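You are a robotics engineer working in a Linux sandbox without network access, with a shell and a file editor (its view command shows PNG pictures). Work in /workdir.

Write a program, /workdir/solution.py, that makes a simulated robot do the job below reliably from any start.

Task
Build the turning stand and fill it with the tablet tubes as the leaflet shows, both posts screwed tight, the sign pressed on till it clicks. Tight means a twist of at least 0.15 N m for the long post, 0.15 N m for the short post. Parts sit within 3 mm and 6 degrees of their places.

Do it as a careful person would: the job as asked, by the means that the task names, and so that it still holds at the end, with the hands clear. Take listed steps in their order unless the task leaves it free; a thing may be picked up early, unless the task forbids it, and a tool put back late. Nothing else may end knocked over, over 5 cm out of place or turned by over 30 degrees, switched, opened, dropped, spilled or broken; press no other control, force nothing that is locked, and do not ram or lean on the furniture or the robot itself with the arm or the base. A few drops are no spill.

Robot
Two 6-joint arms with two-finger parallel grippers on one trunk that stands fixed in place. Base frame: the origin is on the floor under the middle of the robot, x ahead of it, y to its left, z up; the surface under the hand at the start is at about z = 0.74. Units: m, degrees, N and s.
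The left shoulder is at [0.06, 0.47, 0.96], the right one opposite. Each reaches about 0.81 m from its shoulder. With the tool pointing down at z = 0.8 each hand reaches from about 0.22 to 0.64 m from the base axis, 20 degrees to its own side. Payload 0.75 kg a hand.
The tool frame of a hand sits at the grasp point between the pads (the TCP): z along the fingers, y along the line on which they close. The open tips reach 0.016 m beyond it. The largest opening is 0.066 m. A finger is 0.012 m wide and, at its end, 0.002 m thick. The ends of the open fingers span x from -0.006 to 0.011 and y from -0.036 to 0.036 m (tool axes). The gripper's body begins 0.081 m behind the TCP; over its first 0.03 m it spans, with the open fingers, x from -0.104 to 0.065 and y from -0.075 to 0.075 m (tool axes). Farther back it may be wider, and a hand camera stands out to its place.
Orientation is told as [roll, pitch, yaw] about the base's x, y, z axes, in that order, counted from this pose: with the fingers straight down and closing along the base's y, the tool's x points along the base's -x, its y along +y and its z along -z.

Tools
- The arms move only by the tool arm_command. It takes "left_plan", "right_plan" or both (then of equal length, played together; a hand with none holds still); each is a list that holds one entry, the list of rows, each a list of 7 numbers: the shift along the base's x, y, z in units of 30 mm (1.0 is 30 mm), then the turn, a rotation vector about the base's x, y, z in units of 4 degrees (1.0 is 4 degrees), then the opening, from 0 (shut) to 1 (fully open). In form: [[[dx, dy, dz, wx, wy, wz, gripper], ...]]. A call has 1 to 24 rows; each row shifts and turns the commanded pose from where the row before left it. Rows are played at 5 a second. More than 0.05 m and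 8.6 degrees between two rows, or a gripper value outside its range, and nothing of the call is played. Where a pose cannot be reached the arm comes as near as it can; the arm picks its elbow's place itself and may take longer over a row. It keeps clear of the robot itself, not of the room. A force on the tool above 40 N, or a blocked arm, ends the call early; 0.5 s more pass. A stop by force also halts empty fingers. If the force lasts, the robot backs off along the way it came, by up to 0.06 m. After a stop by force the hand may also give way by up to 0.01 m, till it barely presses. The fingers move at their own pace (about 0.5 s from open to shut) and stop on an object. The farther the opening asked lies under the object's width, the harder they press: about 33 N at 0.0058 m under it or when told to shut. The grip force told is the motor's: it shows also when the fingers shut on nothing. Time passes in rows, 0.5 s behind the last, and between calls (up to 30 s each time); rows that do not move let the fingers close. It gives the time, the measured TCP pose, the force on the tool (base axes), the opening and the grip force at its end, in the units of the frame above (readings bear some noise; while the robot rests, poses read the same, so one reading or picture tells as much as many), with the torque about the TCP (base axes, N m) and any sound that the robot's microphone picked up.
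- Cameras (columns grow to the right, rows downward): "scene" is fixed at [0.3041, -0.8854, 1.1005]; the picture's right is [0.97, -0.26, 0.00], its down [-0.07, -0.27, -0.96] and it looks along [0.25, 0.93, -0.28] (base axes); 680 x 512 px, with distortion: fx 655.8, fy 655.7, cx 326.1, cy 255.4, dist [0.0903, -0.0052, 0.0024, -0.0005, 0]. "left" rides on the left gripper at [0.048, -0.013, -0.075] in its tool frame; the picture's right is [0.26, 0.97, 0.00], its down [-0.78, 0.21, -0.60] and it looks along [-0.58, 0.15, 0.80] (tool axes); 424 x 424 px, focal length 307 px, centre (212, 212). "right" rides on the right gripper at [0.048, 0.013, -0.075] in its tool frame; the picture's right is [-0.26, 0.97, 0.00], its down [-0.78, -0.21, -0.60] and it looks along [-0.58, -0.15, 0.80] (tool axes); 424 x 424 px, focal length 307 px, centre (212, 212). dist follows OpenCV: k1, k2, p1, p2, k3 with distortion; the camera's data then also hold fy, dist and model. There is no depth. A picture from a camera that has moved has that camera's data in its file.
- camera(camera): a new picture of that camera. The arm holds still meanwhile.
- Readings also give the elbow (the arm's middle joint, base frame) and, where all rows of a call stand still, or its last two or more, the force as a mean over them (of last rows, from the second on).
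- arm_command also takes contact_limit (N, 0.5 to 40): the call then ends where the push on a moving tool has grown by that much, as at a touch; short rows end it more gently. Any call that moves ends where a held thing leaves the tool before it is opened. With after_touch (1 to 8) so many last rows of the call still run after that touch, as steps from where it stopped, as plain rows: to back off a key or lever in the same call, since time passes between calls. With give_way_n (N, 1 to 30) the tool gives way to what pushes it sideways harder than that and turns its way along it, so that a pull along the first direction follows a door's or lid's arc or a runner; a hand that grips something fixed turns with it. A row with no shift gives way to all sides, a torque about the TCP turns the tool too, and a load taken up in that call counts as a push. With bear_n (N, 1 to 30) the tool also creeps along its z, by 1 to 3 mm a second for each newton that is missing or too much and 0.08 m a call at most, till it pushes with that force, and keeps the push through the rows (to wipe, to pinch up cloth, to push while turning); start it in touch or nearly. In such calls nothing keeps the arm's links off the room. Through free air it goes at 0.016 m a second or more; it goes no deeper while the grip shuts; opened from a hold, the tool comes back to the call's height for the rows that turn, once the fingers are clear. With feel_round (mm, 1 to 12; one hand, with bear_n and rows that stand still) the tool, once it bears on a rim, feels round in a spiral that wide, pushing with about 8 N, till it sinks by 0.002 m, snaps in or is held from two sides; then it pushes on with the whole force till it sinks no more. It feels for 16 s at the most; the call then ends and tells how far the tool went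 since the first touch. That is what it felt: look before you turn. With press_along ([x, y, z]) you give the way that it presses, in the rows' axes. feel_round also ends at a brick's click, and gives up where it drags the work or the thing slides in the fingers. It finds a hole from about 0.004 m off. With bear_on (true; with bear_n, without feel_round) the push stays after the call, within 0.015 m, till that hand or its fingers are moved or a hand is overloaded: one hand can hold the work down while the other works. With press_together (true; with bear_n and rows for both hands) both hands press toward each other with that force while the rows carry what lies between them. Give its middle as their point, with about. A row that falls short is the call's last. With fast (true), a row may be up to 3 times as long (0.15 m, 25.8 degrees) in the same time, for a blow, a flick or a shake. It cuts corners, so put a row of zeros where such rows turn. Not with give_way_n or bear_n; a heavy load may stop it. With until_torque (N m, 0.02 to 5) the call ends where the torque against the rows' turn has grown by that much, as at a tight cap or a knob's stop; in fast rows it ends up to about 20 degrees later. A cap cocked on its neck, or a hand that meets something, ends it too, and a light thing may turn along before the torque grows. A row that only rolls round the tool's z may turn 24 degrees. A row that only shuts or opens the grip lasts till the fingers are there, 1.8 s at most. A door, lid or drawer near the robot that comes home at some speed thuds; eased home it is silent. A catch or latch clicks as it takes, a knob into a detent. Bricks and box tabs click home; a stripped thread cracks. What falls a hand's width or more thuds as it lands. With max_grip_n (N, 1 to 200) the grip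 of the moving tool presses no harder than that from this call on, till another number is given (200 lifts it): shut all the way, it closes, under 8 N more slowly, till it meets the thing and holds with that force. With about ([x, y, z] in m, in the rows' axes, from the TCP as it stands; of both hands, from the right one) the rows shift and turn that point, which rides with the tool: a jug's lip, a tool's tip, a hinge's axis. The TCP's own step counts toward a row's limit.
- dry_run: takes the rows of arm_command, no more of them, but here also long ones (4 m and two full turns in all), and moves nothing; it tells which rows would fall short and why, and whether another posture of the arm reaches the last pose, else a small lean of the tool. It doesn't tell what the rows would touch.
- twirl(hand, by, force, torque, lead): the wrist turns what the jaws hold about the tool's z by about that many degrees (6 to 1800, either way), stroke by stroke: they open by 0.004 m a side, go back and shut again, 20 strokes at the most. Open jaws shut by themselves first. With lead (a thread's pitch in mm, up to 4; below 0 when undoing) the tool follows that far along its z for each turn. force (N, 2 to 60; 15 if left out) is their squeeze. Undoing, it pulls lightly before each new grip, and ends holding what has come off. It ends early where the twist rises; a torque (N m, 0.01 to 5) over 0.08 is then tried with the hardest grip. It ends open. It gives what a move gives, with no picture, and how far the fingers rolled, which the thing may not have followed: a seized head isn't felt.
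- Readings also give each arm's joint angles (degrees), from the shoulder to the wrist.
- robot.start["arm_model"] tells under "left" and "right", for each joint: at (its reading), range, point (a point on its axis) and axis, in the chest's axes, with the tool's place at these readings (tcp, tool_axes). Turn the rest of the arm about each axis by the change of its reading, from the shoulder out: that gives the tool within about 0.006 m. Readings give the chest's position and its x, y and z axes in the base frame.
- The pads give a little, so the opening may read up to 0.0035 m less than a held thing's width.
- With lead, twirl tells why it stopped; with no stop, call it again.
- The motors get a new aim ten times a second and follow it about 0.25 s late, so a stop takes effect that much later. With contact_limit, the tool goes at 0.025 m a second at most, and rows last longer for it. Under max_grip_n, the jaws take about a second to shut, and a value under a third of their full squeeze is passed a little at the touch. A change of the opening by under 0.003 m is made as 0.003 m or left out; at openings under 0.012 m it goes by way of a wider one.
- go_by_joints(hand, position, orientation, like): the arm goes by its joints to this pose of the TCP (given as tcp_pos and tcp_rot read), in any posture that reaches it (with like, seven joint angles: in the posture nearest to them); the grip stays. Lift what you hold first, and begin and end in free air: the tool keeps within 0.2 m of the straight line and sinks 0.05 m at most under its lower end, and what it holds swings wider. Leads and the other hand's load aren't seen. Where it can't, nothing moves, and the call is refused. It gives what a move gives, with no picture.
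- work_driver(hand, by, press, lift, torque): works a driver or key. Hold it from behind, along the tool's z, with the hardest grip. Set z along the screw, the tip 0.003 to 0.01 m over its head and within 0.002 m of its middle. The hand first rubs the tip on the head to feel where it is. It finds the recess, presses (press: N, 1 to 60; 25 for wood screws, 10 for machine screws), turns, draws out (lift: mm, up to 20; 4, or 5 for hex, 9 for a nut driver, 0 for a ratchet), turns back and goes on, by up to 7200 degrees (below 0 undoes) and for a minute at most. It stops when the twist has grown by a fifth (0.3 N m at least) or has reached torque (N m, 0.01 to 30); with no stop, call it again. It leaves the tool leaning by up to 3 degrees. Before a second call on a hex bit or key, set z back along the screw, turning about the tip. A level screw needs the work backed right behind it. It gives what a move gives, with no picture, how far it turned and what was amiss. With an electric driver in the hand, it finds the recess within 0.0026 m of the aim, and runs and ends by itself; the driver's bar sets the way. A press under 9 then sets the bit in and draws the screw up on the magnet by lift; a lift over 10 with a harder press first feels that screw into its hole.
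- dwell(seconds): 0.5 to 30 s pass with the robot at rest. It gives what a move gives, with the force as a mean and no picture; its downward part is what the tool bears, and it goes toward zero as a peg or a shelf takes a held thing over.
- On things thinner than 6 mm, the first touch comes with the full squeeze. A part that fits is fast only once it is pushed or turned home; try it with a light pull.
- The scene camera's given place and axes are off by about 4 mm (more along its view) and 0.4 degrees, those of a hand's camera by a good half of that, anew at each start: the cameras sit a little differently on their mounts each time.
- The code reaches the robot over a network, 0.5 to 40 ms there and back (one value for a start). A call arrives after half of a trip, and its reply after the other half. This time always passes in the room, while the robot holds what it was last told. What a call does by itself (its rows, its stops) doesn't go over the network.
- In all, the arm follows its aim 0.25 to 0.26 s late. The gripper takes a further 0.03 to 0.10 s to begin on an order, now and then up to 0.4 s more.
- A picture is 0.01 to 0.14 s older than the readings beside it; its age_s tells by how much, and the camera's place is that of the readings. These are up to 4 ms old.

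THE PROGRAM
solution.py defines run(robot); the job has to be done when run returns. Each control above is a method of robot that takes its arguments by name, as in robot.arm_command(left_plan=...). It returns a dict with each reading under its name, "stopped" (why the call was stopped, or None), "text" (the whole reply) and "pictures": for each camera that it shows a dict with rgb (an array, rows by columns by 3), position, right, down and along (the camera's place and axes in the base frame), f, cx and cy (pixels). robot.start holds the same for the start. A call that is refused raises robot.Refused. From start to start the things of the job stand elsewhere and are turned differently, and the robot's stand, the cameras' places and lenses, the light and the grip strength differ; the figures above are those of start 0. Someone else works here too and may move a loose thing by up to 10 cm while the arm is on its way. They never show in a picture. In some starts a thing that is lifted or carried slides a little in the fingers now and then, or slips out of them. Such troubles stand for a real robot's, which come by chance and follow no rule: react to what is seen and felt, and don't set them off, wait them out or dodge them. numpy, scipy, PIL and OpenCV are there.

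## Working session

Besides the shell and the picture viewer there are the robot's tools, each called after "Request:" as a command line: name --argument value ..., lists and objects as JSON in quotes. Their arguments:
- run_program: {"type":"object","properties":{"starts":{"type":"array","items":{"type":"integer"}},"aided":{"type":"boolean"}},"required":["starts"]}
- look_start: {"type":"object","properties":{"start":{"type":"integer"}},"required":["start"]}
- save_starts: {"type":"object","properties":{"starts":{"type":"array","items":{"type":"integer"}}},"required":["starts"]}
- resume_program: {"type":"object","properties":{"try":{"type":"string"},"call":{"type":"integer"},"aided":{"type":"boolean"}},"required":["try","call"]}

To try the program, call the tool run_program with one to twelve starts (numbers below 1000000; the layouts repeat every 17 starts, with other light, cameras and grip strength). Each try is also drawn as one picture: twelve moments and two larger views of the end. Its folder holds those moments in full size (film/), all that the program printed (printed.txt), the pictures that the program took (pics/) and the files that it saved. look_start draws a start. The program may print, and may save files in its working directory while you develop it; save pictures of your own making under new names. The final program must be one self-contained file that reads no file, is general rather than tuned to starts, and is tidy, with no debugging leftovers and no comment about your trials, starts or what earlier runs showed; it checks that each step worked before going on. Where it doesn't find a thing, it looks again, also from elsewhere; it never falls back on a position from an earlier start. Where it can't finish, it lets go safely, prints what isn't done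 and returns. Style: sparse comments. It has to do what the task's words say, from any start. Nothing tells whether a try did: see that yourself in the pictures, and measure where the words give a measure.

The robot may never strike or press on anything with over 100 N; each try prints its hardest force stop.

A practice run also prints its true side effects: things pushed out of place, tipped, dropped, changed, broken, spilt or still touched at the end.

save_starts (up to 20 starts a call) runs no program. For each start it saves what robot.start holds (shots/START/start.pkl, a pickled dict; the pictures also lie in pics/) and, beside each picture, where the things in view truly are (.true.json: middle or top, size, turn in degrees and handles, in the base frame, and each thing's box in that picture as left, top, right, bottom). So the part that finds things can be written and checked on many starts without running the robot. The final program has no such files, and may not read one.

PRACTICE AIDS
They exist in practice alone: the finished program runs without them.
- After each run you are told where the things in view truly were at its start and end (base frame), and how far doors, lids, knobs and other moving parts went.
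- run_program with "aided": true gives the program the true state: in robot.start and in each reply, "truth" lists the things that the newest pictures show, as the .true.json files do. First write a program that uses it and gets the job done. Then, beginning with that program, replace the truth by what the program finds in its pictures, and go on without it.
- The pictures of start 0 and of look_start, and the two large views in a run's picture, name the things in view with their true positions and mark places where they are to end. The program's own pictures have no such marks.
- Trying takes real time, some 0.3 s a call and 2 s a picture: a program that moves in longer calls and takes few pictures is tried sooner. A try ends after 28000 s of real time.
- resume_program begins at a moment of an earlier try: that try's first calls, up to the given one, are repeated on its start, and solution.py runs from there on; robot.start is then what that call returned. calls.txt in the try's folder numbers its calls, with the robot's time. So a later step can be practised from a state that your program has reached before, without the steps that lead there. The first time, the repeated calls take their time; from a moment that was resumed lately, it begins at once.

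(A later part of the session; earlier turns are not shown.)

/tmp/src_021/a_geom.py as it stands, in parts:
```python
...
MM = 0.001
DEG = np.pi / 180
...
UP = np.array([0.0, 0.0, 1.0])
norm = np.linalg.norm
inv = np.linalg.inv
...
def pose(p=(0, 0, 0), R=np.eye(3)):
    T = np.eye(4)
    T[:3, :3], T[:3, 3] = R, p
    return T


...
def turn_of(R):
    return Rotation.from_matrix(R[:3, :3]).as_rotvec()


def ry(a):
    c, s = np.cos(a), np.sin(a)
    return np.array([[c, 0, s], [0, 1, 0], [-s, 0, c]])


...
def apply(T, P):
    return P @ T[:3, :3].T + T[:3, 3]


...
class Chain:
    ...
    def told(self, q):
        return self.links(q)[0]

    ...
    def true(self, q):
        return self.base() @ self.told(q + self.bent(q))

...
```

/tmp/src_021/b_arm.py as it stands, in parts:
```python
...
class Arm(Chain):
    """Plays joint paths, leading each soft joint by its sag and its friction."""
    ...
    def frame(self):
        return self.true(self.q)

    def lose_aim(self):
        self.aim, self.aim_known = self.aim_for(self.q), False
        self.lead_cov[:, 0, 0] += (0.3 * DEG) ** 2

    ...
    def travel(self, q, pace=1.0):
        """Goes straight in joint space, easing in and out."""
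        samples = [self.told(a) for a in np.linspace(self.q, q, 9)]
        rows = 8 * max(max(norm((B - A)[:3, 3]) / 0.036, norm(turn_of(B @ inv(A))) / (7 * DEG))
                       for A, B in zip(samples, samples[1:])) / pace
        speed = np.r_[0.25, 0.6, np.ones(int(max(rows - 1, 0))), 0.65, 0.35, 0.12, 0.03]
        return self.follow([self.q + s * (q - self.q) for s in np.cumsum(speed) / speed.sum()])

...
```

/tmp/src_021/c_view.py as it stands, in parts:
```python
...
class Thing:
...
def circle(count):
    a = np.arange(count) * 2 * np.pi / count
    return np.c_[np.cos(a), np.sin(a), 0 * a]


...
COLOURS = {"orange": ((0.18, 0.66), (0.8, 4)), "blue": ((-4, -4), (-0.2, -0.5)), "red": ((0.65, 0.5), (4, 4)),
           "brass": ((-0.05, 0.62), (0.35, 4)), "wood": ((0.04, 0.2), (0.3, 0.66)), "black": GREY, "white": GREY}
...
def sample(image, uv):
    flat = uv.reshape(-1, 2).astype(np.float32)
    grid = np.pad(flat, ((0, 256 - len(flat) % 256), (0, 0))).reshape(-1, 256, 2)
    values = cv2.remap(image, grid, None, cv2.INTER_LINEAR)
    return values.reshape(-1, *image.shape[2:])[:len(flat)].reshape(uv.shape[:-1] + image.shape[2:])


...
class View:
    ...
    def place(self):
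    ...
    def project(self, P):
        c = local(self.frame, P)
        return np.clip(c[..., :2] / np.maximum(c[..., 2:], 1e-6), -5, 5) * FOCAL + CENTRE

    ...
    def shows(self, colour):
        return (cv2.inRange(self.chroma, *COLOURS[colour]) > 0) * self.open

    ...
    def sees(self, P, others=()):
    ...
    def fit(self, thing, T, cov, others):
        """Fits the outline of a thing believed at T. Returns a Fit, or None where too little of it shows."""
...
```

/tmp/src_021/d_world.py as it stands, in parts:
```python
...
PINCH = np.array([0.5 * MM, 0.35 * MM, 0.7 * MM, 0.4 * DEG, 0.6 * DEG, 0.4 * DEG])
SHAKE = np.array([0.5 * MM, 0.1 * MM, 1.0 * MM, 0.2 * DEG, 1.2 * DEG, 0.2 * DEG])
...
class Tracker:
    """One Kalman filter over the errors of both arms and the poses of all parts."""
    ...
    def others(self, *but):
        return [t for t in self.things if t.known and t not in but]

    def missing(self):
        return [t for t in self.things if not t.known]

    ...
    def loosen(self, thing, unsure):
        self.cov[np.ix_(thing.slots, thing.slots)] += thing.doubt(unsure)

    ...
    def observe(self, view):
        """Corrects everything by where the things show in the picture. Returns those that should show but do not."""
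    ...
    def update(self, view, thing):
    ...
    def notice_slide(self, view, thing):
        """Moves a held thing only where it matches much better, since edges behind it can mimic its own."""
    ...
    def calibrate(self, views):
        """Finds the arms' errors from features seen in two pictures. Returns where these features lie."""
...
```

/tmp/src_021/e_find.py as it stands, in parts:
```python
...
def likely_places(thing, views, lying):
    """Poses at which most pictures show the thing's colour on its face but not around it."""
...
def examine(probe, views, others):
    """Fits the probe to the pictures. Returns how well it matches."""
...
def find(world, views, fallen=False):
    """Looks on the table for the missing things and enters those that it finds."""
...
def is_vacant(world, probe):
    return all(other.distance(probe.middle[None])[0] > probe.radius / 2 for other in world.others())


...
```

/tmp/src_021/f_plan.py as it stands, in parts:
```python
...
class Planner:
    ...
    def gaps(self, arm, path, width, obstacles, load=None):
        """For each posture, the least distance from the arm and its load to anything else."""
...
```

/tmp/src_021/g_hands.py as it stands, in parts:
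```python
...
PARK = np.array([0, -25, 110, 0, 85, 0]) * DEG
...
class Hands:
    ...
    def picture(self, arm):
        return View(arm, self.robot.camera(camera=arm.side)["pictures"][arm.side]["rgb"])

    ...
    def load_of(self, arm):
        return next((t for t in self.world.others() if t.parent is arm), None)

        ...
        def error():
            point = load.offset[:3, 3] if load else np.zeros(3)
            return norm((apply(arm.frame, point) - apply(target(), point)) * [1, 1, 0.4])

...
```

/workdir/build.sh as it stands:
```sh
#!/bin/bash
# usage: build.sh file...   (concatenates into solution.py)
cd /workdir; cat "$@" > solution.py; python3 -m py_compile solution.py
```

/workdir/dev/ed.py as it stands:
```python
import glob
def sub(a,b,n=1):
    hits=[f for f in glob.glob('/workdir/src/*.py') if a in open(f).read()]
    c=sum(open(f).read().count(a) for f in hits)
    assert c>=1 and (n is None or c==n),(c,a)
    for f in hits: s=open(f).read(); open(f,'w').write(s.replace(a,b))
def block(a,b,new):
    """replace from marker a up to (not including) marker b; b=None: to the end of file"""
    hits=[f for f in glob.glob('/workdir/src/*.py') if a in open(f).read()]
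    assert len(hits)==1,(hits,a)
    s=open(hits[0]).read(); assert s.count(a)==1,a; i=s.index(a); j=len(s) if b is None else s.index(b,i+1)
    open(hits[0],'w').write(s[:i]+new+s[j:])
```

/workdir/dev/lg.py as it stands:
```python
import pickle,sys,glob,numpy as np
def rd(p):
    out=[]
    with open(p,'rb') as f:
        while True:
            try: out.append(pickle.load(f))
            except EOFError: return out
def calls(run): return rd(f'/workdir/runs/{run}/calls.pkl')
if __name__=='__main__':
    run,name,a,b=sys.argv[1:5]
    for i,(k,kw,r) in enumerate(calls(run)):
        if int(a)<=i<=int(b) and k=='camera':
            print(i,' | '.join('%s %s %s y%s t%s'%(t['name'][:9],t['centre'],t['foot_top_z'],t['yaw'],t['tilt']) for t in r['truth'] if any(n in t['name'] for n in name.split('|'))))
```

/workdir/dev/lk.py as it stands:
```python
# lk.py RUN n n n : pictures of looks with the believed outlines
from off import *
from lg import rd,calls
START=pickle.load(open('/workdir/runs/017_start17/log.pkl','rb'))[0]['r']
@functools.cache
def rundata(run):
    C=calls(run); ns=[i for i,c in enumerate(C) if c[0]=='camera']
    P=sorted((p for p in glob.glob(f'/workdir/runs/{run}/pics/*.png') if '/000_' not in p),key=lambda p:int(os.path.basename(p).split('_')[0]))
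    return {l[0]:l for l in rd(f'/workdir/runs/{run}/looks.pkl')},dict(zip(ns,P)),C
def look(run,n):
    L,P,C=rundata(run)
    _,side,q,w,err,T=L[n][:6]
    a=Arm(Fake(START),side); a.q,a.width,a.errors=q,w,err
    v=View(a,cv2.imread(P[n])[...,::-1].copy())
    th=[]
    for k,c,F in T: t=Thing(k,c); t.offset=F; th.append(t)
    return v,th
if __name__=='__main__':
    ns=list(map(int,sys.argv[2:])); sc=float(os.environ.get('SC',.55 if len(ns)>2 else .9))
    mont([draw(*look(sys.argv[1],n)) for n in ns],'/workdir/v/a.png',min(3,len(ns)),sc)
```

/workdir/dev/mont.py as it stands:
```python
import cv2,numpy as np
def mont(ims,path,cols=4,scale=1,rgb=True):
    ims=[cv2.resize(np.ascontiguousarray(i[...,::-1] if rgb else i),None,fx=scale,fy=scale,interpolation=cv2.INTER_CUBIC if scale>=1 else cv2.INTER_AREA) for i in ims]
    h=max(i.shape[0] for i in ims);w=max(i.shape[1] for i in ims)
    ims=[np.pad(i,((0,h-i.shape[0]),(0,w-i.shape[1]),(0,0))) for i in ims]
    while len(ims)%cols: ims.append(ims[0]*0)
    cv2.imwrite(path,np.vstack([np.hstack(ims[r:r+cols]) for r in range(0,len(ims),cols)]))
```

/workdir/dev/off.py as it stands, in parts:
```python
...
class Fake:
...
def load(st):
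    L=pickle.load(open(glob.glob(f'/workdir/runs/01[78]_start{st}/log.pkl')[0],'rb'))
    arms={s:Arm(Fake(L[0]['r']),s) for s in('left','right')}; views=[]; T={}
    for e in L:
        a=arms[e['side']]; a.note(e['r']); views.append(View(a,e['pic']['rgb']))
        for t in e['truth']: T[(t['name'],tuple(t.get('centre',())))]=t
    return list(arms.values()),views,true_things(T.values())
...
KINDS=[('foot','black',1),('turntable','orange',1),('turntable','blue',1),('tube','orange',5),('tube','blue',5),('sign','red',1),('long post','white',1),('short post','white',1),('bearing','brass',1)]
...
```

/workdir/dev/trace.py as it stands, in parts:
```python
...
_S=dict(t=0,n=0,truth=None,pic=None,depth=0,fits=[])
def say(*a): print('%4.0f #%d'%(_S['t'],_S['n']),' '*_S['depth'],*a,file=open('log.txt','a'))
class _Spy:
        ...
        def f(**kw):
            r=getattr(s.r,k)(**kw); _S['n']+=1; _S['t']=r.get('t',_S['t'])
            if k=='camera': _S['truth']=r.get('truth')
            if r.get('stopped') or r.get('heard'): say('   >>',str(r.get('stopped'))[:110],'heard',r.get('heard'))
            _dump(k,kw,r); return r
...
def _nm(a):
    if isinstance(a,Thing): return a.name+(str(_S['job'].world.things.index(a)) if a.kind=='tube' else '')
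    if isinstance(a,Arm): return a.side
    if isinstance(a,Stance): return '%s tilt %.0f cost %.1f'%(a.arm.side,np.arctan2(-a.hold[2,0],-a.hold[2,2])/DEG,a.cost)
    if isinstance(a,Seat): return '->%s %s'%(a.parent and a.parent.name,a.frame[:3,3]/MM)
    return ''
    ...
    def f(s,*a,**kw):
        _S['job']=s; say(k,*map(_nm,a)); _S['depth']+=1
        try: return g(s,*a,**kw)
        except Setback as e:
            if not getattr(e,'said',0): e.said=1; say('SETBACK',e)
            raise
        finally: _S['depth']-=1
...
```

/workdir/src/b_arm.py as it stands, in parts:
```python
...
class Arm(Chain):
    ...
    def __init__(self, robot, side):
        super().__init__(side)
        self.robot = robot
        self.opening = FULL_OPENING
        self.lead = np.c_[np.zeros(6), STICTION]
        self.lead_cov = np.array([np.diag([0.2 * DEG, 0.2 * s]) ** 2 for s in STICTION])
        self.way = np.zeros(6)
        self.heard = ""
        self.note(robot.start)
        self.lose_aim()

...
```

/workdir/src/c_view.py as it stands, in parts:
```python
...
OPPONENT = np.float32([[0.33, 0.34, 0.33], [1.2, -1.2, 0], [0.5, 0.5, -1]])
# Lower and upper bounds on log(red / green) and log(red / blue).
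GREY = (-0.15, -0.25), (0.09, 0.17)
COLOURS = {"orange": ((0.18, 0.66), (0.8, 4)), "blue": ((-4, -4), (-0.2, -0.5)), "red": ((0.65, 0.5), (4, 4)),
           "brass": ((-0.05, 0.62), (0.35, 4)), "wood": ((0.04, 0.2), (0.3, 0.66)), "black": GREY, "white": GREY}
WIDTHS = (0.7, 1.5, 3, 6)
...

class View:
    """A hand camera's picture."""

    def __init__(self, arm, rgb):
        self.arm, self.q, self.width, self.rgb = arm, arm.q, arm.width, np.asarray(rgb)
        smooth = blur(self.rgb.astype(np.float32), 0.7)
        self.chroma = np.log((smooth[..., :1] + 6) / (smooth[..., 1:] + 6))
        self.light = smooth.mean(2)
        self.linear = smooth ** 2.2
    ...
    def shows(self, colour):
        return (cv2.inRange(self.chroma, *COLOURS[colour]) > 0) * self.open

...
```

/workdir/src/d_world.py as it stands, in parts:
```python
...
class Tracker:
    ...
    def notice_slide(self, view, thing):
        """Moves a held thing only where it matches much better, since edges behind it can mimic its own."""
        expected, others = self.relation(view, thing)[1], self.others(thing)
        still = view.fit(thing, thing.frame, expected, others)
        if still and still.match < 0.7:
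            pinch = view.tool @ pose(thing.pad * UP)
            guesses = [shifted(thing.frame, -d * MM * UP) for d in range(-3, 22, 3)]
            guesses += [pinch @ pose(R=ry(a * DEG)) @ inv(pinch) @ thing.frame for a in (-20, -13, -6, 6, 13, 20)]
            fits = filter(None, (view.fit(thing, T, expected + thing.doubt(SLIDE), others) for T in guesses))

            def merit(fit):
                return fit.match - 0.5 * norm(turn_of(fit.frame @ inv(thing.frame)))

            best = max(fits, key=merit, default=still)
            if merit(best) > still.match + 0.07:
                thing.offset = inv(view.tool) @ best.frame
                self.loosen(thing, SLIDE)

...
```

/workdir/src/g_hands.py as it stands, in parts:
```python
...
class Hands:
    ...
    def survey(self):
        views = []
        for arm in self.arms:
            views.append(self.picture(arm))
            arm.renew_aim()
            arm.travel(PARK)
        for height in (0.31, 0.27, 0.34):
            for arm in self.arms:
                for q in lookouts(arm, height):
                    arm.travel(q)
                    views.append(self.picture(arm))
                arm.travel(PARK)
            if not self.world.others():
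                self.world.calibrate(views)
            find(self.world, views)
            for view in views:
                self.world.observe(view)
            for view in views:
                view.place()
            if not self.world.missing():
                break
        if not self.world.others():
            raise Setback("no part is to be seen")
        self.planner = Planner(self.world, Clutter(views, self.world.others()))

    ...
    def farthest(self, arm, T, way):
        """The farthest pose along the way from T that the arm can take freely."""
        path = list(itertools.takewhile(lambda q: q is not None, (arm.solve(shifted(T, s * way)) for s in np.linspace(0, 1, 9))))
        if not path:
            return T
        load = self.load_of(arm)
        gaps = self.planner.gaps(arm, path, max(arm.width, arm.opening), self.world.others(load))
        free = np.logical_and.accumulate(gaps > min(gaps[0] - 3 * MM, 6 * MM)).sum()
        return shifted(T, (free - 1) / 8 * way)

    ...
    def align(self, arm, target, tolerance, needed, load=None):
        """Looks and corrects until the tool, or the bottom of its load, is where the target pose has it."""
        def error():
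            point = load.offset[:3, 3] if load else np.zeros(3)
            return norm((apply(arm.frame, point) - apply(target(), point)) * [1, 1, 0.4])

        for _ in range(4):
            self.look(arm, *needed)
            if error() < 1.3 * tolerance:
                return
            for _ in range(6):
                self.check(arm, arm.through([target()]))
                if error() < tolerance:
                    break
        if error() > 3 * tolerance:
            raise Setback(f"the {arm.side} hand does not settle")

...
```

View /workdir/v/a.png

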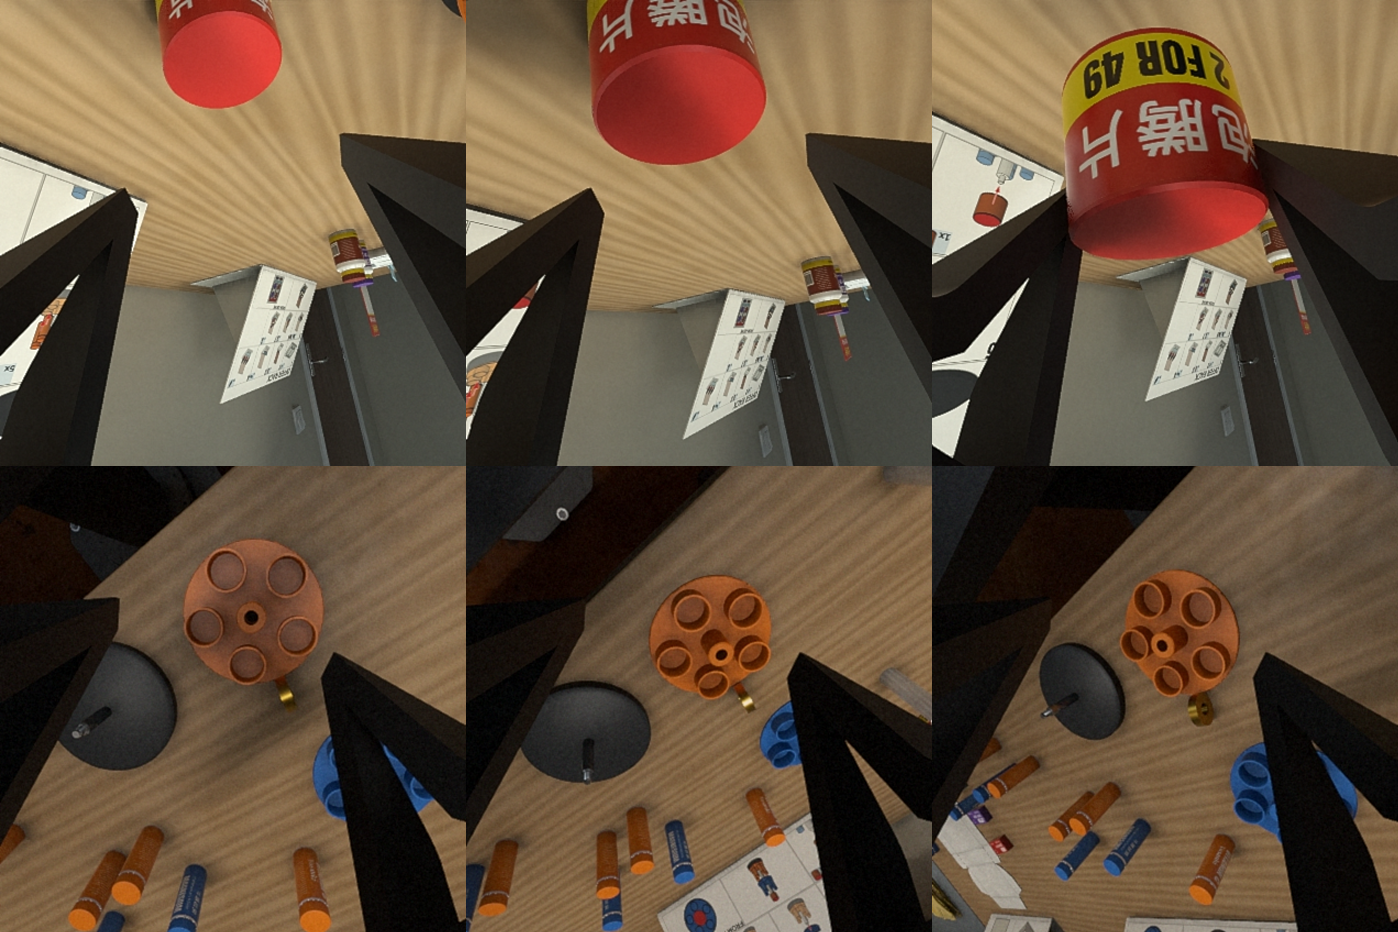

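```bash
cd /workdir/dev; cat > e.py <<'E'
from ed import *
# load clearance
sub('''        gaps = self.planner.gaps(arm, path, max(arm.width, arm.opening), self.world.others(load))
        free = np.logical_and.accumulate(gaps > min(gaps[0] - 3 * MM, 6 * MM)).sum()
''','''        gaps = np.array([self.planner.gaps(arm, path, max(arm.width, arm.opening), self.world.others(load), carried)
                         for carried in {None, load}])
        free = np.logical_and.accumulate((gaps > np.minimum(gaps[:, :1] - 3 * MM, 12 * MM)).all(0)).sum()
''')
sub('''                if error() < tolerance:
                    break
        if error() > 3 * tolerance:''','''                if error() < tolerance:
                    break
                tolerance *= 1.04
        if error() > 2 * tolerance:''')
sub('''            guesses += [pinch @ pose(R=ry(a * DEG)) @ inv(pinch) @ thing.frame for a in (-20, -13, -6, 6, 13, 20)]
''','''            swings = np.arange(6, 21 if still.match > 0.45 else 170, 7) * DEG
            guesses += [pinch @ pose(R=ry(a)) @ inv(pinch) @ thing.frame for a in (*swings, *-swings)]
''')
sub('''fit.match - 0.5 * norm(turn_of(fit.frame @ inv(thing.frame)))''','''fit.match * (fit.count > 60) - min(0.5 * norm(turn_of(fit.frame @ inv(thing.frame))), 0.18)''')
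E
python3 e.py; cat > d25.py <<'E'
from lk import *
import time
for n0,n in ((721,725),(721,727),(721,729),(721,732)):
    v0,th0=look('021_start23',n0); v,th=look('021_start23',n)
    t=th[8]; t.parent=v.arm; t.offset=inv(v0.tool)@th0[8].frame
    W=Tracker([v.arm,Arm(Fake(START),'left')],th); W.cov*=1e-3; W.loosen(t,PINCH); W.loosen(t,SHAKE)
    t0=time.time(); W.notice_slide(v,t); f=W.update(v,t); print(n,np.arccos(t.frame[2,2])/DEG,f.match,f.count,time.time()-t0)
E
python3 d25.py; grep -h -o -E "(tube[0-9]*|bearing|long post|short post|sign|turntable) 0\.[0-9]+/[0-9]+" <(grep -h -A1 -E " put " /workdir/runs/021*/log.txt) | sed -E 's/tube[0-9]*/tube/; s/ post/post/; s/\// /' | awk '{n[$1]++; if(!($1 in a)||$2<a[$1])a[$1]=$2; if(!($1 in c)||$3<c[$1])c[$1]=$3; s[$1]+=$2} END{for(k in n)print k,n[k],a[k],s[k]/n[k],c[k]}'
```

```text
725 41.474693253526674 0.7968476374540483 165 0.5796866416931152
727 134.41778945130255 0.7910819959284227 108 0.5572240352630615
729 135.2124271572013 0.7343161007674244 142 0.5491714477539062
732 134.60956216023894 0.8198817328835091 140 0.5457687377929688
shortpost 6 0.23 0.688333 40
longpost 11 0.15 0.513636 31
turntable 14 0.53 0.571429 483
bearing 5 0.80 0.838 149
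tube 59 0.10 0.747458 164
sign 5 0.60 0.698 126
```

```bash
cd /workdir/dev; cat > fo.py <<'E'
# fo.py RUN kind colour n n n : offline search for a lost thing
from lk import *
def setup(run,kind,colour,ns):
    V=[look(run,n)[0] for n in ns]; th=look(run,ns[-1])[1]; t=Thing(kind,colour)
    W=Tracker([Arm(Fake(START),s) for s in('left','right')],th+[t])
    return W,V,t
if __name__=='__main__':
    run,kind,colour=sys.argv[1:4]; L=rundata(run)[0]; ns=[n for n in L if int(sys.argv[4])<=n<=int(sys.argv[5])]; print(ns)
    W,V,t=setup(run,kind,colour,ns)
    for lying in (0,1):
        for T in likely_places(t,V,lying):
            p=Thing(kind,colour,T); a=(p.middle/MM,round(p.angle/DEG)); m=examine(p,V,W.others()); print(lying,*a,'->',p.middle/MM,round(p.angle/DEG),round(m,2),is_vacant(W,p))
    mont([np.where(v.shows(colour)[...,None]>0,[0,255,0],v.rgb).astype(np.uint8) for v in V[:6]],'/workdir/v/a.png',3,1)
E
python3 fo.py 021_start25 bearing brass 78 93
```

```text
[81, 83, 85, 87, 89, 91, 93]
0 [ 776.00 -362.00  745.00] 0 -> [ 777.18 -360.78  745.00] 0 0.13 True
0 [ 494.00 -518.00  745.00] 0 -> [ 494.39 -518.10  745.00] 0 0.09 True
0 [ 818.00 -428.00  745.00] 0 -> [ 817.93 -428.08  745.00] 0 0.09 True
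0 [ 713.00 -173.00  745.00] 0 -> [ 715.24 -173.68  745.00] 0 0.11 True
0 [ 668.00 -512.00  745.00] 0 -> [ 668.07 -512.00  745.00] 0 0.07 True
0 [ 791.00 -479.00  745.00] 0 -> [ 790.93 -478.95  745.00] 0 0.11 True
0 [ 680.00 -275.00  745.00] 0 -> [ 679.07 -274.95  745.00] 0 0.11 True
0 [ 494.00 -569.00  745.00] 0 -> [ 492.42 -569.06  745.00] 0 0.14 True
1 [ 704.00 -503.00  757.80] 0 -> [ 703.95 -502.97  757.80] -15 0.06 True
1 [ 701.00 -614.00  757.80] 0 -> [ 700.79 -614.00  757.80] 90 0.05 True
1 [ 455.00 -434.00  757.80] 0 -> [ 451.00 -434.35  757.80] -179 0.18 True
1 [ 482.00 -500.00  757.80] 0 -> [ 482.14 -499.88  757.80] -180 0.13 True
1 [ 788.00 -464.00  757.80] 0 -> [ 788.00 -464.00  757.80] 0 0 True
1 [ 773.00 -347.00  757.80] 0 -> [ 772.96 -344.84  757.80] -16 0.17 True
1 [ 398.00 -584.00  757.80] 0 -> [ 398.00 -584.00  757.80] 15 0 True
1 [ 644.00 -557.00  757.80] 0 -> [ 643.94 -557.00  757.80] -30 0.06 True
```

View /workdir/v/a.png

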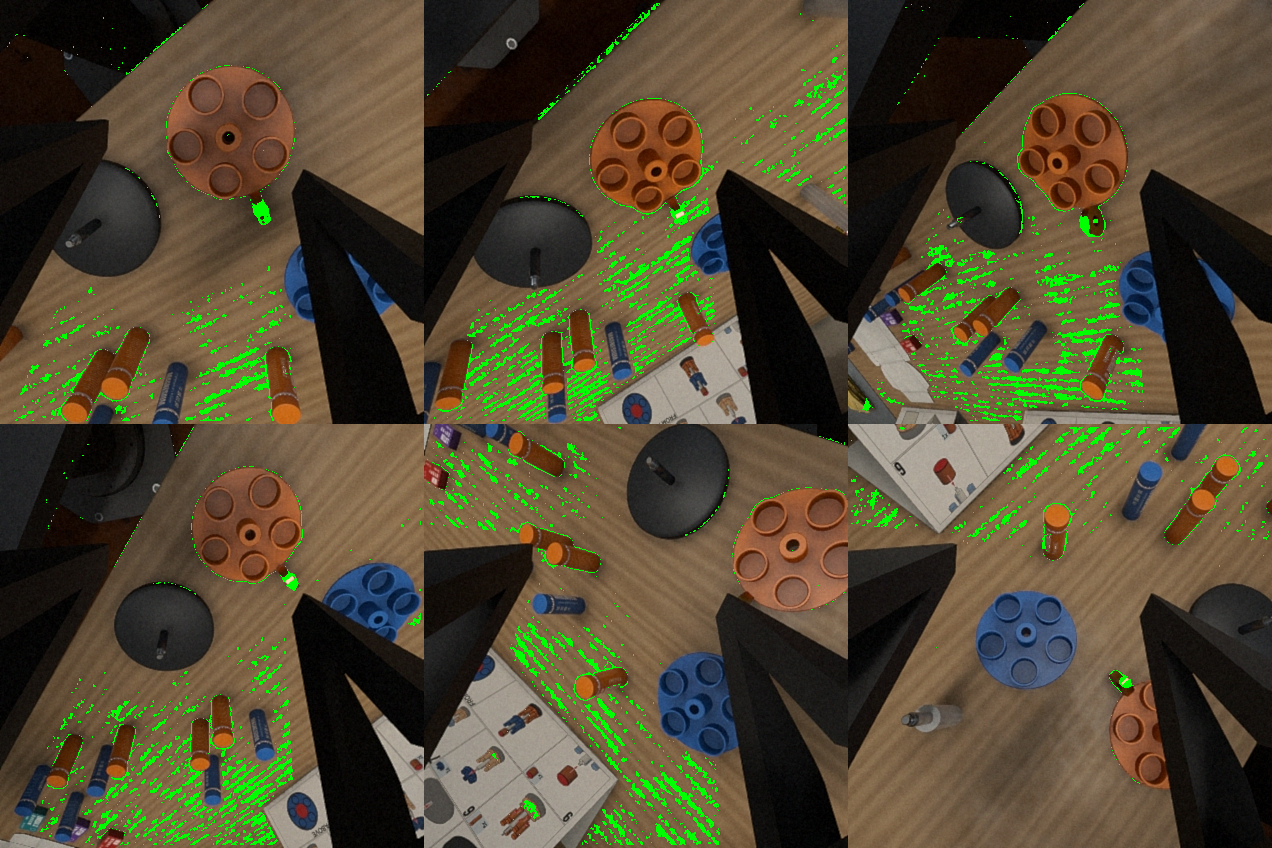

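```bash
cd /workdir/dev; ls ../shots | wc -l; cat > d26.py <<'E'
from off import *
for st in range(17,34):
    arms,views,T=load(st); out=[]
    for a in arms:
        V=[v for v in views if v.arm is a]
        c=np.vstack([v.chroma[(v.chroma[...,0]>0.03)&(v.chroma[...,0]<.33)&(v.chroma[...,1]>.2)&(v.chroma[...,1]<.9)&(v.open>0)&(v.light>40)] for v in V])
        out.append('%s %s L%3.0f'%(np.percentile(c[:,0],[5,50,95]),np.percentile(c[:,1],[5,50,95]),np.median([np.median(v.light) for v in V])))
    print(st,*out)
E
python3 d26.py
```

```text
17
17 [ 0.15  0.19  0.22] [ 0.39  0.48  0.57] L 85 [ 0.14  0.17  0.20] [ 0.39  0.45  0.51] L 87
18 [ 0.07  0.10  0.14] [ 0.24  0.33  0.43] L104 [ 0.09  0.12  0.15] [ 0.26  0.36  0.45] L124
19 [ 0.15  0.19  0.22] [ 0.35  0.47  0.57] L 97 [ 0.13  0.17  0.21] [ 0.34  0.45  0.55] L 91
20 [ 0.12  0.16  0.19] [ 0.28  0.38  0.47] L 92 [ 0.10  0.13  0.17] [ 0.28  0.37  0.46] L 96
21 [ 0.13  0.16  0.19] [ 0.29  0.36  0.45] L 92 [ 0.14  0.17  0.20] [ 0.29  0.37  0.45] L 85
22 [ 0.08  0.16  0.20] [ 0.24  0.41  0.53] L 97 [ 0.10  0.16  0.21] [ 0.28  0.44  0.55] L112
23 [ 0.08  0.12  0.16] [ 0.30  0.39  0.49] L164 [ 0.13  0.16  0.19] [ 0.37  0.47  0.55] L127
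24 [ 0.14  0.17  0.21] [ 0.31  0.41  0.50] L 79 [ 0.11  0.14  0.17] [ 0.28  0.37  0.46] L 99
25 [ 0.17  0.22  0.26] [ 0.39  0.53  0.63] L 84 [ 0.10  0.14  0.17] [ 0.31  0.42  0.51] L 95
26 [ 0.12  0.16  0.19] [ 0.30  0.40  0.48] L 84 [ 0.15  0.19  0.22] [ 0.33  0.43  0.53] L102
27 [ 0.12  0.15  0.18] [ 0.31  0.39  0.49] L115 [ 0.15  0.18  0.21] [ 0.35  0.43  0.53] L123
28 [ 0.13  0.16  0.19] [ 0.31  0.41  0.49] L132 [ 0.09  0.12  0.16] [ 0.25  0.34  0.43] L118
29 [ 0.13  0.17  0.20] [ 0.30  0.40  0.50] L100 [ 0.15  0.19  0.22] [ 0.34  0.44  0.53] L 98
30 [ 0.14  0.17  0.21] [ 0.32  0.38  0.46] L 98 [ 0.13  0.16  0.24] [ 0.31  0.37  0.52] L107
31 [ 0.10  0.14  0.17] [ 0.27  0.36  0.45] L 93 [ 0.11  0.14  0.17] [ 0.28  0.35  0.45] L 94
32 [ 0.10  0.13  0.15] [ 0.26  0.34  0.42] L 89 [ 0.06  0.09  0.11] [ 0.21  0.28  0.36] L 98
33 [ 0.09  0.12  0.17] [ 0.32  0.41  0.52] L 87 [ 0.14  0.18  0.22] [ 0.39  0.48  0.58] L 98
```

```bash
cd /workdir/dev; cat > e.py <<'E'
from ed import *
sub('''        return (cv2.inRange(self.chroma, *COLOURS[colour]) > 0) * self.open''','''        return (cv2.inRange(self.chroma - self.arm.cast, *COLOURS[colour]) > 0) * self.open''')
sub('''        self.heard = ""
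''','''        self.heard = ""
        self.cast = np.zeros(2, np.float32)
''')
sub('''class View:''','''def colour_cast(views):
    """How a camera tints the table's wood, which fills most of its pictures."""
    tint = np.vstack([view.chroma[(view.open > 0) & (view.light > 40)] for view in views]) - WOOD
    return np.median(tint[(abs(tint) < (0.16, 0.3)).all(1)], 0)


class View:''')
sub('''GREY = (''','''WOOD = np.float32([0.16, 0.4])
GREY = (''')
sub('''# Lower and upper bounds on log(red / green) and log(red / blue).
''','''# Colours as log(red / green) and log(red / blue): the table's, and lower and upper bounds.
''')
sub('''                    views.append(self.picture(arm))
                arm.travel(PARK)
''','''                    views.append(self.picture(arm))
                arm.travel(PARK)
                arm.cast = colour_cast(view for view in views if view.arm is arm)
''')
E
python3 e.py; cat > u8.py <<'E'
# survey replay: accuracy of find, colours of faces; saves /tmp/wN.pkl
from off import *
def survey(st):
    arms,views,T=load(st); th=[Thing(k,c) for k,c,n in KINDS for _ in range(n)]
    W=Tracker(arms,th)
    for a in arms: a.cast=colour_cast(v for v in views if v.arm is a)
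    W.calibrate(views); find(W,views)
    for v in views: W.observe(v)
    for v in views: v.place()
    return W,views,T
if __name__=='__main__':
  for st in map(int,sys.argv[1:]):
    W,views,T=survey(st); S=collections.defaultdict(list)
    for t in W.others():
        face=apply(t.frame,np.vstack([r*t.radius*circle(12) for r in (.6,.8)])+t.length*UP)
        for v in views:
            s=v.sees(face,W.others(t)); S[t.name].append(sample(v.chroma-v.arm.cast,v.project(face))[s])
    pickle.dump({k:np.vstack(x) for k,x in S.items()},open(f'/tmp/col{st}.pkl','wb'))
    print(st,[t.name for t in W.missing()],flush=True)
E
python3 u8.py 17 18 19 20 21 22 23 24 25 & python3 u8.py 26 27 28 29 30 31 32 33; wait; python3 - <<'E'
import pickle,numpy as np
np.set_printoptions(precision=2,suppress=True,floatmode='fixed',sign=' ')
D=[pickle.load(open(f'/tmp/col{s}.pkl','rb')) for s in range(17,34)]
for k in D[0]:
    q=np.array([np.percentile(d[k],[25,50,75],axis=0) for d in D])
    print('%18s'%k,'min q25',q[:,0].min(0),'median',np.median(q[:,1],0),'max q75',q[:,2].max(0))
E
```

```text
17 []
26 []
18 []
27 []
19 []
28 []
20 []
29 []
21 []
30 []
22 []
31 []
23 []
32 []
24 []
33 []
25 []
        black foot min q25 [-0.09 -0.16] median [-0.05 -0.09] max q75 [-0.01 -0.02]
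  orange turntable min q25 [ 0.40  0.69] median [ 0.54  1.17] max q75 [ 0.68  1.77]
    blue turntable min q25 [-0.81 -1.39] median [-0.61 -1.13] max q75 [-0.34 -0.73]
       orange tube min q25 [ 0.24  0.96] median [ 0.51  1.22] max q75 [ 0.55  1.59]
         blue tube min q25 [-0.65 -1.14] median [-0.51 -0.97] max q75 [-0.39 -0.78]
          red sign min q25 [ 0.72  0.72] median [ 1.10  1.17] max q75 [ 1.30  1.41]
   white long post min q25 [-0.04 -0.05] median [-0.02 -0.02] max q75 [ 0.04  0.04]
  white short post min q25 [-0.06 -0.10] median [-0.03 -0.03] max q75 [ 0.04  0.03]
     brass bearing min q25 [ 0.02  0.63] median [ 0.22  1.17] max q75 [ 0.26  1.29]
```

```bash
cd /workdir/dev; cat > e.py <<'E'
from ed import *
sub('GREY = (-0.15, -0.25), (0.09, 0.17)','GREY = (-0.17, -0.28), (0.08, 0.16)')
sub('''"brass": ((-0.05, 0.62), (0.35, 4)), "wood": ((0.04, 0.2), (0.3, 0.66))''','''"brass": ((-0.05, 0.58), (0.35, 4)), "wood": ((0.05, 0.19), (0.28, 0.63))''')
E
python3 e.py; cat > drop.py <<'E'


# dev only: lets things fall on the way
_D=dict(rng=None,left=None,last=None,n=0)
_take=Hands.take
def _tk(s,thing,arm,hold):
    _take(s,thing,arm,hold)
    if _D['rng'] is None: _D['rng']=np.random.default_rng(SEED+int(abs(s.robot.start['left_tcp_pos'][0])*1e4))
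    r=_D['rng']; _D['left']=None
    if thing.kind!='foot' and not thing.lying and getattr(thing,'drops',0)<MOST and r.random()<CHANCE.get(thing.kind,0):
        _D['left']=int(r.integers(3,55)); _D['last']=thing
Hands.take=_tk
_play=Arm.play
def _pl(s,aims,**o):
    J=_S.get('job')
    if _D['left'] is None or J.load_of(s) is not _D['last'] or s.opening>0 or o: return _play(s,aims,**o)
    if _D['left']>=len(aims): _D['left']-=len(aims); return _play(s,aims,**o)
    i=_D['left']; _D['left']=None; t=_D['last']; t.drops=getattr(t,'drops',0)+1
    if i>18: _play(s,aims[:i-18]); aims=aims[i-18:]; i=18
    aims=(aims+aims[-1:]*6)[:i+6]; cmd=s.robot
    class R:
        def arm_command(_,**kw):
            rows=kw[s.side+'_plan'][0]
            for w in rows[-6:-3]: w[6]=min((s.width+.006)/.066,1)
            r=cmd.arm_command(**kw); return cmd.arm_command(**{s.side+'_plan':[[[0]*7]*2]})
    s.robot=R()
    try: _play(s,aims)
    finally: s.robot=cmd
    say('DROP',_nm(t),(s.true(aims[i+1])@t.offset)[:3,3]/MM-[0,0,740],'v %.2f'%(5*norm((s.told(aims[i+1])-s.told(aims[i]))[:2,3]))); s.lose_aim(); return False
Arm.play=_pl
_search=Hands.search
def _sr(s):
    try: _search(s)
    except Setback:
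        say('LOST',[(t['name'],t['centre'],t['tilt']) for t in _S['truth'] if t['tilt']>5]); raise SystemExit
Hands.search=_sr
E
echo "SEED,MOST,CHANCE=0,2,{'tube':.7}" > /tmp/cfg.py; cd ..; ./build.sh src/*.py dev/trace.py /tmp/cfg.py dev/drop.py
```

```text
(no output)
```

Request:
run_program --starts '[26,27,29,30,31,32]' --aided true

```text
start 26: the program ran to its end; ended at 1193 s after 763 calls; force stops 0; side effects: none; picture: runs/022_start26/film.png
truly, at the start (base frame, m): stand foot middle [0.397, 0.141, 0.778], turned -165.0 degrees; brass bearing middle [0.409, 0.501, 0.745], turned -1.0 degrees; orange turntable middle [0.452, 0.311, 0.759], turned -88.0 degrees; orange tablet tube middle [0.316, -0.001, 0.782], turned -157.0 degrees; orange tablet tube middle [0.494, -0.027, 0.782], turned -23.0 degrees; orange tablet tube middle [0.352, -0.188, 0.782], turned -11.0 degrees; orange tablet tube middle [0.412, -0.138, 0.782], turned 122.0 degrees; orange tablet tube middle [0.619, -0.056, 0.782], turned -104.0 degrees; blue turntable middle [0.593, 0.112, 0.759], turned 143.0 degrees; blue tablet tube middle [0.491, -0.291, 0.782], turned 173.0 degrees; blue tablet tube middle [0.422, -0.025, 0.782], turned -134.0 degrees; blue tablet tube middle [0.462, -0.207, 0.782], turned -170.0 degrees; blue tablet tube middle [0.481, -0.14, 0.782], turned -3.0 degrees; blue tablet tube middle [0.323, -0.137, 0.782], turned -172.0 degrees; long post middle [0.466, 0.456, 0.809], turned -119.0 degrees; short post middle [0.322, 0.336, 0.784], turned -16.0 degrees
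truly, at the end (base frame, m): stand foot middle [0.35, 0.099, 0.778], turned -174.0 degrees; orange turntable middle [0.35, 0.099, 0.787], turned 148.0 degrees; orange tablet tube middle [0.32, 0.133, 0.815], turned 129.0 degrees; orange tablet tube middle [0.393, 0.089, 0.815], turned 172.0 degrees; orange tablet tube middle [0.308, 0.081, 0.815], turned -127.0 degrees; orange tablet tube middle [0.373, 0.138, 0.815], turned 77.0 degrees; orange tablet tube middle [0.353, 0.054, 0.815], turned -42.0 degrees; blue turntable middle [0.35, 0.1, 0.915], turned -58.0 degrees; blue tablet tube middle [0.366, 0.142, 0.944], turned 62.0 degrees; blue tablet tube middle [0.361, 0.056, 0.944], turned -100.0 degrees; blue tablet tube middle [0.314, 0.128, 0.944], turned 22.0 degrees; blue tablet tube middle [0.312, 0.075, 0.944], turned -46.0 degrees; blue tablet tube middle [0.394, 0.097, 0.944], turned 42.0 degrees; long post middle [0.35, 0.099, 0.876], turned -180.0 degrees; short post middle [0.35, 0.099, 0.979], turned -46.0 degrees; round offer sign middle [0.35, 0.099, 1.031], turned 30.0 degrees
Setback: the blue turntable is not where it was
The stand is built and filled.

start 27: the program ran to its end; ended at 1134 s after 740 calls; force stops 0; side effects: none; picture: runs/022_start27/film.png
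truly, at the start (base frame, m): stand foot middle [0.376, 0.036, 0.778], turned -177.0 degrees; brass bearing middle [0.328, 0.396, 0.745], turned -8.0 degrees; orange turntable middle [0.403, 0.278, 0.759], turned -96.0 degrees; orange tablet tube middle [0.471, -0.382, 0.782], turned 112.0 degrees; orange tablet tube middle [0.621, -0.156, 0.782], turned 21.0 degrees; orange tablet tube middle [0.36, -0.268, 0.782], turned -22.0 degrees; orange tablet tube middle [0.452, -0.088, 0.782], turned -33.0 degrees; orange tablet tube middle [0.303, -0.364, 0.782], turned -72.0 degrees; blue turntable middle [0.609, 0.214, 0.759], turned -170.0 degrees; blue tablet tube middle [0.352, -0.157, 0.782], turned -65.0 degrees; blue tablet tube middle [0.556, 0.045, 0.782], turned -121.0 degrees; blue tablet tube middle [0.599, -0.036, 0.782], turned -8.0 degrees; blue tablet tube middle [0.391, -0.082, 0.782], turned 177.0 degrees; blue tablet tube middle [0.519, -0.088, 0.782], turned -178.0 degrees; long post middle [0.555, 0.351, 0.809], turned -70.0 degrees; short post middle [0.733, 0.347, 0.784], turned -69.0 degrees
truly, at the end (base frame, m): stand foot middle [0.352, 0.066, 0.778], turned -175.0 degrees; orange turntable middle [0.352, 0.067, 0.787], turned 79.0 degrees; orange tablet tube middle [0.311, 0.047, 0.815], turned 39.0 degrees; orange tablet tube middle [0.357, 0.022, 0.815], turned 70.0 degrees; orange tablet tube middle [0.396, 0.059, 0.815], turned 57.0 degrees; orange tablet tube middle [0.373, 0.106, 0.815], turned -119.0 degrees; orange tablet tube middle [0.32, 0.099, 0.815], turned 114.0 degrees; blue turntable middle [0.352, 0.067, 0.915], turned 79.0 degrees; blue tablet tube middle [0.32, 0.1, 0.944], turned -138.0 degrees; blue tablet tube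 middle [0.373, 0.106, 0.944], turned 160.0 degrees; blue tablet tube middle [0.357, 0.023, 0.944], turned 53.0 degrees; blue tablet tube middle [0.311, 0.047, 0.944], turned 140.0 degrees; blue tablet tube middle [0.396, 0.059, 0.944], turned 101.0 degrees; long post middle [0.352, 0.066, 0.876], turned -132.0 degrees; short post middle [0.352, 0.066, 0.979], turned -121.0 degrees; round offer sign middle [0.352, 0.066, 1.031], turned -76.0 degrees
The stand is built and filled.

start 29: the program ran to its end; ended at 288 s after 158 calls; force stops 0; side effects: none; picture: runs/022_start29/film.png
truly, at the start (base frame, m): stand foot middle [0.528, -0.074, 0.778], turned -83.0 degrees; brass bearing middle [0.679, 0.25, 0.745], turned -129.0 degrees; orange turntable middle [0.355, 0.127, 0.759], turned -102.0 degrees; orange tablet tube middle [0.494, -0.259, 0.782], turned -112.0 degrees; orange tablet tube middle [0.397, -0.079, 0.782], turned 15.0 degrees; orange tablet tube middle [0.366, -0.132, 0.782], turned -5.0 degrees; orange tablet tube middle [0.36, -0.495, 0.782], turned 116.0 degrees; orange tablet tube middle [0.546, -0.52, 0.782], turned 162.0 degrees; blue turntable middle [0.573, 0.12, 0.759], turned -93.0 degrees; blue tablet tube middle [0.577, -0.431, 0.782], turned 71.0 degrees; blue tablet tube middle [0.374, -0.41, 0.782], turned -86.0 degrees; blue tablet tube middle [0.383, 0.008, 0.782], turned -60.0 degrees; blue tablet tube middle [0.309, -0.064, 0.782], turned -69.0 degrees; blue tablet tube middle [0.419, -0.193, 0.782], turned 103.0 degrees; long post middle [0.559, 0.263, 0.809], turned -123.0 degrees; short post middle [0.485, 0.274, 0.784], turned -55.0 degrees
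truly, at the end (base frame, m): stand foot middle [0.376, 0.071, 0.778], turned -76.0 degrees; brass bearing middle [0.766, 0.247, 0.745], turned -137.0 degrees; orange turntable middle [0.364, 0.325, 0.759], turned -77.0 degrees; orange tablet tube middle [0.494, -0.259, 0.782], turned -112.0 degrees; orange tablet tube middle [0.397, -0.079, 0.782], turned 15.0 degrees; orange tablet tube middle [0.366, -0.132, 0.782], turned -5.0 degrees; orange tablet tube middle [0.36, -0.495, 0.782], turned 116.0 degrees; orange tablet tube middle [0.546, -0.52, 0.782], turned 162.0 degrees; blue turntable middle [0.573, 0.12, 0.759], turned -93.0 degrees; blue tablet tube middle [0.577, -0.431, 0.782], turned 71.0 degrees; blue tablet tube middle [0.374, -0.41, 0.782], turned -86.0 degrees; blue tablet tube middle [0.397, -0.297, 0.782], turned -97.0 degrees; blue tablet tube middle [0.309, -0.064, 0.782], turned -69.0 degrees; blue tablet tube middle [0.419, -0.193, 0.782], turned 103.0 degrees; long post middle [0.559, 0.263, 0.809], turned -123.0 degrees; short post middle [0.485, 0.274, 0.784], turned -55.0 degrees
Setback: the brass bearing is not where it was
Setback: the brass bearing cannot be taken
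Setback: the brass bearing cannot be taken
Setback: the brass bearing cannot be taken
Setback: the brass bearing cannot be taken
Setback: the brass bearing cannot be taken
Setback: the brass bearing cannot be taken
Not done: put the brass bearing on; put the orange turntable on; put the white long post on; screw the long post tight; put orange tube 1 in; put orange tube 2 in; put orange tube 3 in; put orange tube 4 in; put orange tube 5 in; put the blue turntable on; put the white short post on; screw the short post tight; put blue tube 1 in; put blue tube 2 in; put blue tube 3 in; put blue tube 4 in; put blue tube 5 in; put the red sign on; press the sign till it clicks

start 30: the program ran to its end; ended at 1230 s after 824 calls; force stops 0; side effects: none; picture: runs/022_start30/film.png
truly, at the start (base frame, m): stand foot middle [0.472, 0.039, 0.778], turned -99.0 degrees; brass bearing middle [0.478, 0.449, 0.745], turned 28.0 degrees; orange turntable middle [0.373, 0.267, 0.759], turned -95.0 degrees; orange tablet tube middle [0.485, -0.384, 0.782], turned -67.0 degrees; orange tablet tube middle [0.602, -0.276, 0.782], turned 36.0 degrees; orange tablet tube middle [0.301, 0.158, 0.782], turned 123.0 degrees; orange tablet tube middle [0.484, -0.29, 0.782], turned 76.0 degrees; orange tablet tube middle [0.311, -0.317, 0.782], turned 177.0 degrees; blue turntable middle [0.566, 0.238, 0.759], turned -71.0 degrees; blue tablet tube middle [0.298, 0.058, 0.782], turned -98.0 degrees; blue tablet tube middle [0.404, -0.252, 0.782], turned 4.0 degrees; blue tablet tube middle [0.34, -0.077, 0.782], turned 22.0 degrees; blue tablet tube middle [0.529, -0.163, 0.782], turned 98.0 degrees; blue tablet tube middle [0.626, -0.156, 0.782],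 turned 87.0 degrees; long post middle [0.488, 0.381, 0.809], turned -67.0 degrees; short post middle [0.713, 0.289, 0.784], turned -156.0 degrees
truly, at the end (base frame, m): stand foot middle [0.416, 0.093, 0.778], turned -107.0 degrees; orange turntable middle [0.416, 0.093, 0.787], turned 76.0 degrees; orange tablet tube middle [0.374, 0.076, 0.815], turned -128.0 degrees; orange tablet tube middle [0.388, 0.128, 0.815], turned -95.0 degrees; orange tablet tube middle [0.46, 0.081, 0.815], turned -149.0 degrees; orange tablet tube middle [0.418, 0.048, 0.815], turned 113.0 degrees; orange tablet tube middle [0.441, 0.13, 0.815], turned -78.0 degrees; blue turntable middle [0.416, 0.093, 0.915], turned 123.0 degrees; blue tablet tube middle [0.451, 0.066, 0.943], turned 95.0 degrees; blue tablet tube middle [0.404, 0.137, 0.943], turned 168.0 degrees; blue tablet tube middle [0.453, 0.119, 0.943], turned -56.0 degrees; blue tablet tube middle [0.372, 0.096, 0.943], turned 57.0 degrees; blue tablet tube middle [0.4, 0.052, 0.943], turned 120.0 degrees; long post middle [0.416, 0.093, 0.875], turned -104.0 degrees; short post middle [0.416, 0.093, 0.979], turned 172.0 degrees; round offer sign middle [0.416, 0.093, 1.031], turned -67.0 degrees
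The stand is built and filled.

start 31: the program ran to its end; ended at 1160 s after 755 calls; force stops 0; side effects: none; picture: runs/022_start31/film.png
truly, at the start (base frame, m): stand foot middle [0.45, 0.055, 0.778], turned -89.0 degrees; brass bearing middle [0.528, 0.435, 0.745], turned 49.0 degrees; orange turntable middle [0.367, 0.229, 0.759], turned -12.0 degrees; orange tablet tube middle [0.491, -0.373, 0.782], turned 81.0 degrees; orange tablet tube middle [0.335, 0.063, 0.782], turned -88.0 degrees; orange tablet tube middle [0.297, -0.054, 0.782], turned -102.0 degrees; orange tablet tube middle [0.633, -0.076, 0.782], turned 118.0 degrees; orange tablet tube middle [0.562, 0.062, 0.782], turned 30.0 degrees; blue turntable middle [0.575, 0.227, 0.759], turned 19.0 degrees; blue tablet tube middle [0.473, -0.113, 0.782], turned 95.0 degrees; blue tablet tube middle [0.391, -0.272, 0.782], turned -97.0 degrees; blue tablet tube middle [0.427, -0.144, 0.782], turned 85.0 degrees; blue tablet tube middle [0.529, -0.138, 0.782], turned 159.0 degrees; blue tablet tube middle [0.564, -0.252, 0.782], turned 9.0 degrees; long post middle [0.6, 0.374, 0.809], turned -56.0 degrees; short post middle [0.344, 0.403, 0.784], turned -98.0 degrees
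truly, at the end (base frame, m): stand foot middle [0.364, 0.06, 0.778], turned -86.0 degrees; orange turntable middle [0.364, 0.06, 0.787], turned -24.0 degrees; orange tablet tube middle [0.345, 0.019, 0.815], turned -166.0 degrees; orange tablet tube middle [0.355, 0.104, 0.815], turned -94.0 degrees; orange tablet tube middle [0.404, 0.082, 0.815], turned -150.0 degrees; orange tablet tube middle [0.397, 0.03, 0.815], turned -178.0 degrees; orange tablet tube middle [0.32, 0.065, 0.815], turned 58.0 degrees; blue turntable middle [0.364, 0.06, 0.915], turned 72.0 degrees; blue tablet tube middle [0.391, 0.096, 0.944], turned -72.0 degrees; blue tablet tube middle [0.338, 0.096, 0.944], turned 88.0 degrees; blue tablet tube middle [0.407, 0.045, 0.944], turned -174.0 degrees; blue tablet tube middle [0.322, 0.046, 0.944], turned 143.0 degrees; blue tablet tube middle [0.364, 0.015, 0.944], turned 113.0 degrees; long post middle [0.364, 0.06, 0.876], turned -130.0 degrees; short post middle [0.364, 0.06, 0.979], turned -132.0 degrees; round offer sign middle [0.364, 0.06, 1.031], turned 126.0 degrees
The stand is built and filled.

start 32: the program ran to its end; ended at 1108 s after 731 calls; force stops 0; side effects: none; picture: runs/022_start32/film.png
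truly, at the start (base frame, m): stand foot middle [0.41, 0.084, 0.778], turned 86.0 degrees; brass bearing middle [0.257, 0.318, 0.745], turned -137.0 degrees; orange turntable middle [0.372, 0.351, 0.759], turned -97.0 degrees; orange tablet tube middle [0.265, -0.117, 0.782], turned -16.0 degrees; orange tablet tube middle [0.334, -0.043, 0.782], turned -48.0 degrees; orange tablet tube middle [0.485, -0.032, 0.782], turned 148.0 degrees; orange tablet tube middle [0.362, -0.274, 0.782], turned -131.0 degrees; orange tablet tube middle [0.566, -0.118, 0.782], turned 94.0 degrees; blue turntable middle [0.555, 0.348, 0.759], turned 78.0 degrees; blue tablet tube middle [0.531, 0.095, 0.782], turned -148.0 degrees; blue tablet tube middle [0.5, -0.11, 0.782], turned 86.0 degrees; blue tablet tube middle [0.548, 0.162, 0.782], turned 47.0 degrees; blue tablet tube middle [0.447, -0.087, 0.782], turned 79.0 degrees; blue tablet tube middle [0.281, 0.127, 0.782], turned 153.0 degrees; long post middle [0.53, 0.505, 0.809], turned -93.0 degrees; short post middle [0.282, 0.205, 0.784], turned -176.0 degrees
truly, at the end (base frame, m): stand foot middle [0.364, 0.086, 0.778], turned 88.0 degrees; orange turntable middle [0.364, 0.087, 0.787], turned 162.0 degrees; orange tablet tube middle [0.377, 0.13, 0.815], turned -69.0 degrees; orange tablet tube middle [0.327, 0.113, 0.815], turned -61.0 degrees; orange tablet tube middle [0.409, 0.088, 0.815], turned -6.0 degrees; orange tablet tube middle [0.328, 0.06, 0.815], turned -41.0 degrees; orange tablet tube middle [0.378, 0.045, 0.815], turned -160.0 degrees; blue turntable middle [0.364, 0.086, 0.915], turned 44.0 degrees; blue tablet tube middle [0.395, 0.054, 0.944], turned -169.0 degrees; blue tablet tube middle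 [0.32, 0.093, 0.944], turned 89.0 degrees; blue tablet tube middle [0.404, 0.105, 0.944], turned -96.0 degrees; blue tablet tube middle [0.343, 0.047, 0.944], turned 116.0 degrees; blue tablet tube middle [0.359, 0.13, 0.944], turned 130.0 degrees; long post middle [0.364, 0.086, 0.876], turned -159.0 degrees; short post middle [0.364, 0.086, 0.979], turned 114.0 degrees; round offer sign middle [0.364, 0.086, 1.031], turned -6.0 degrees
The stand is built and filled.
```

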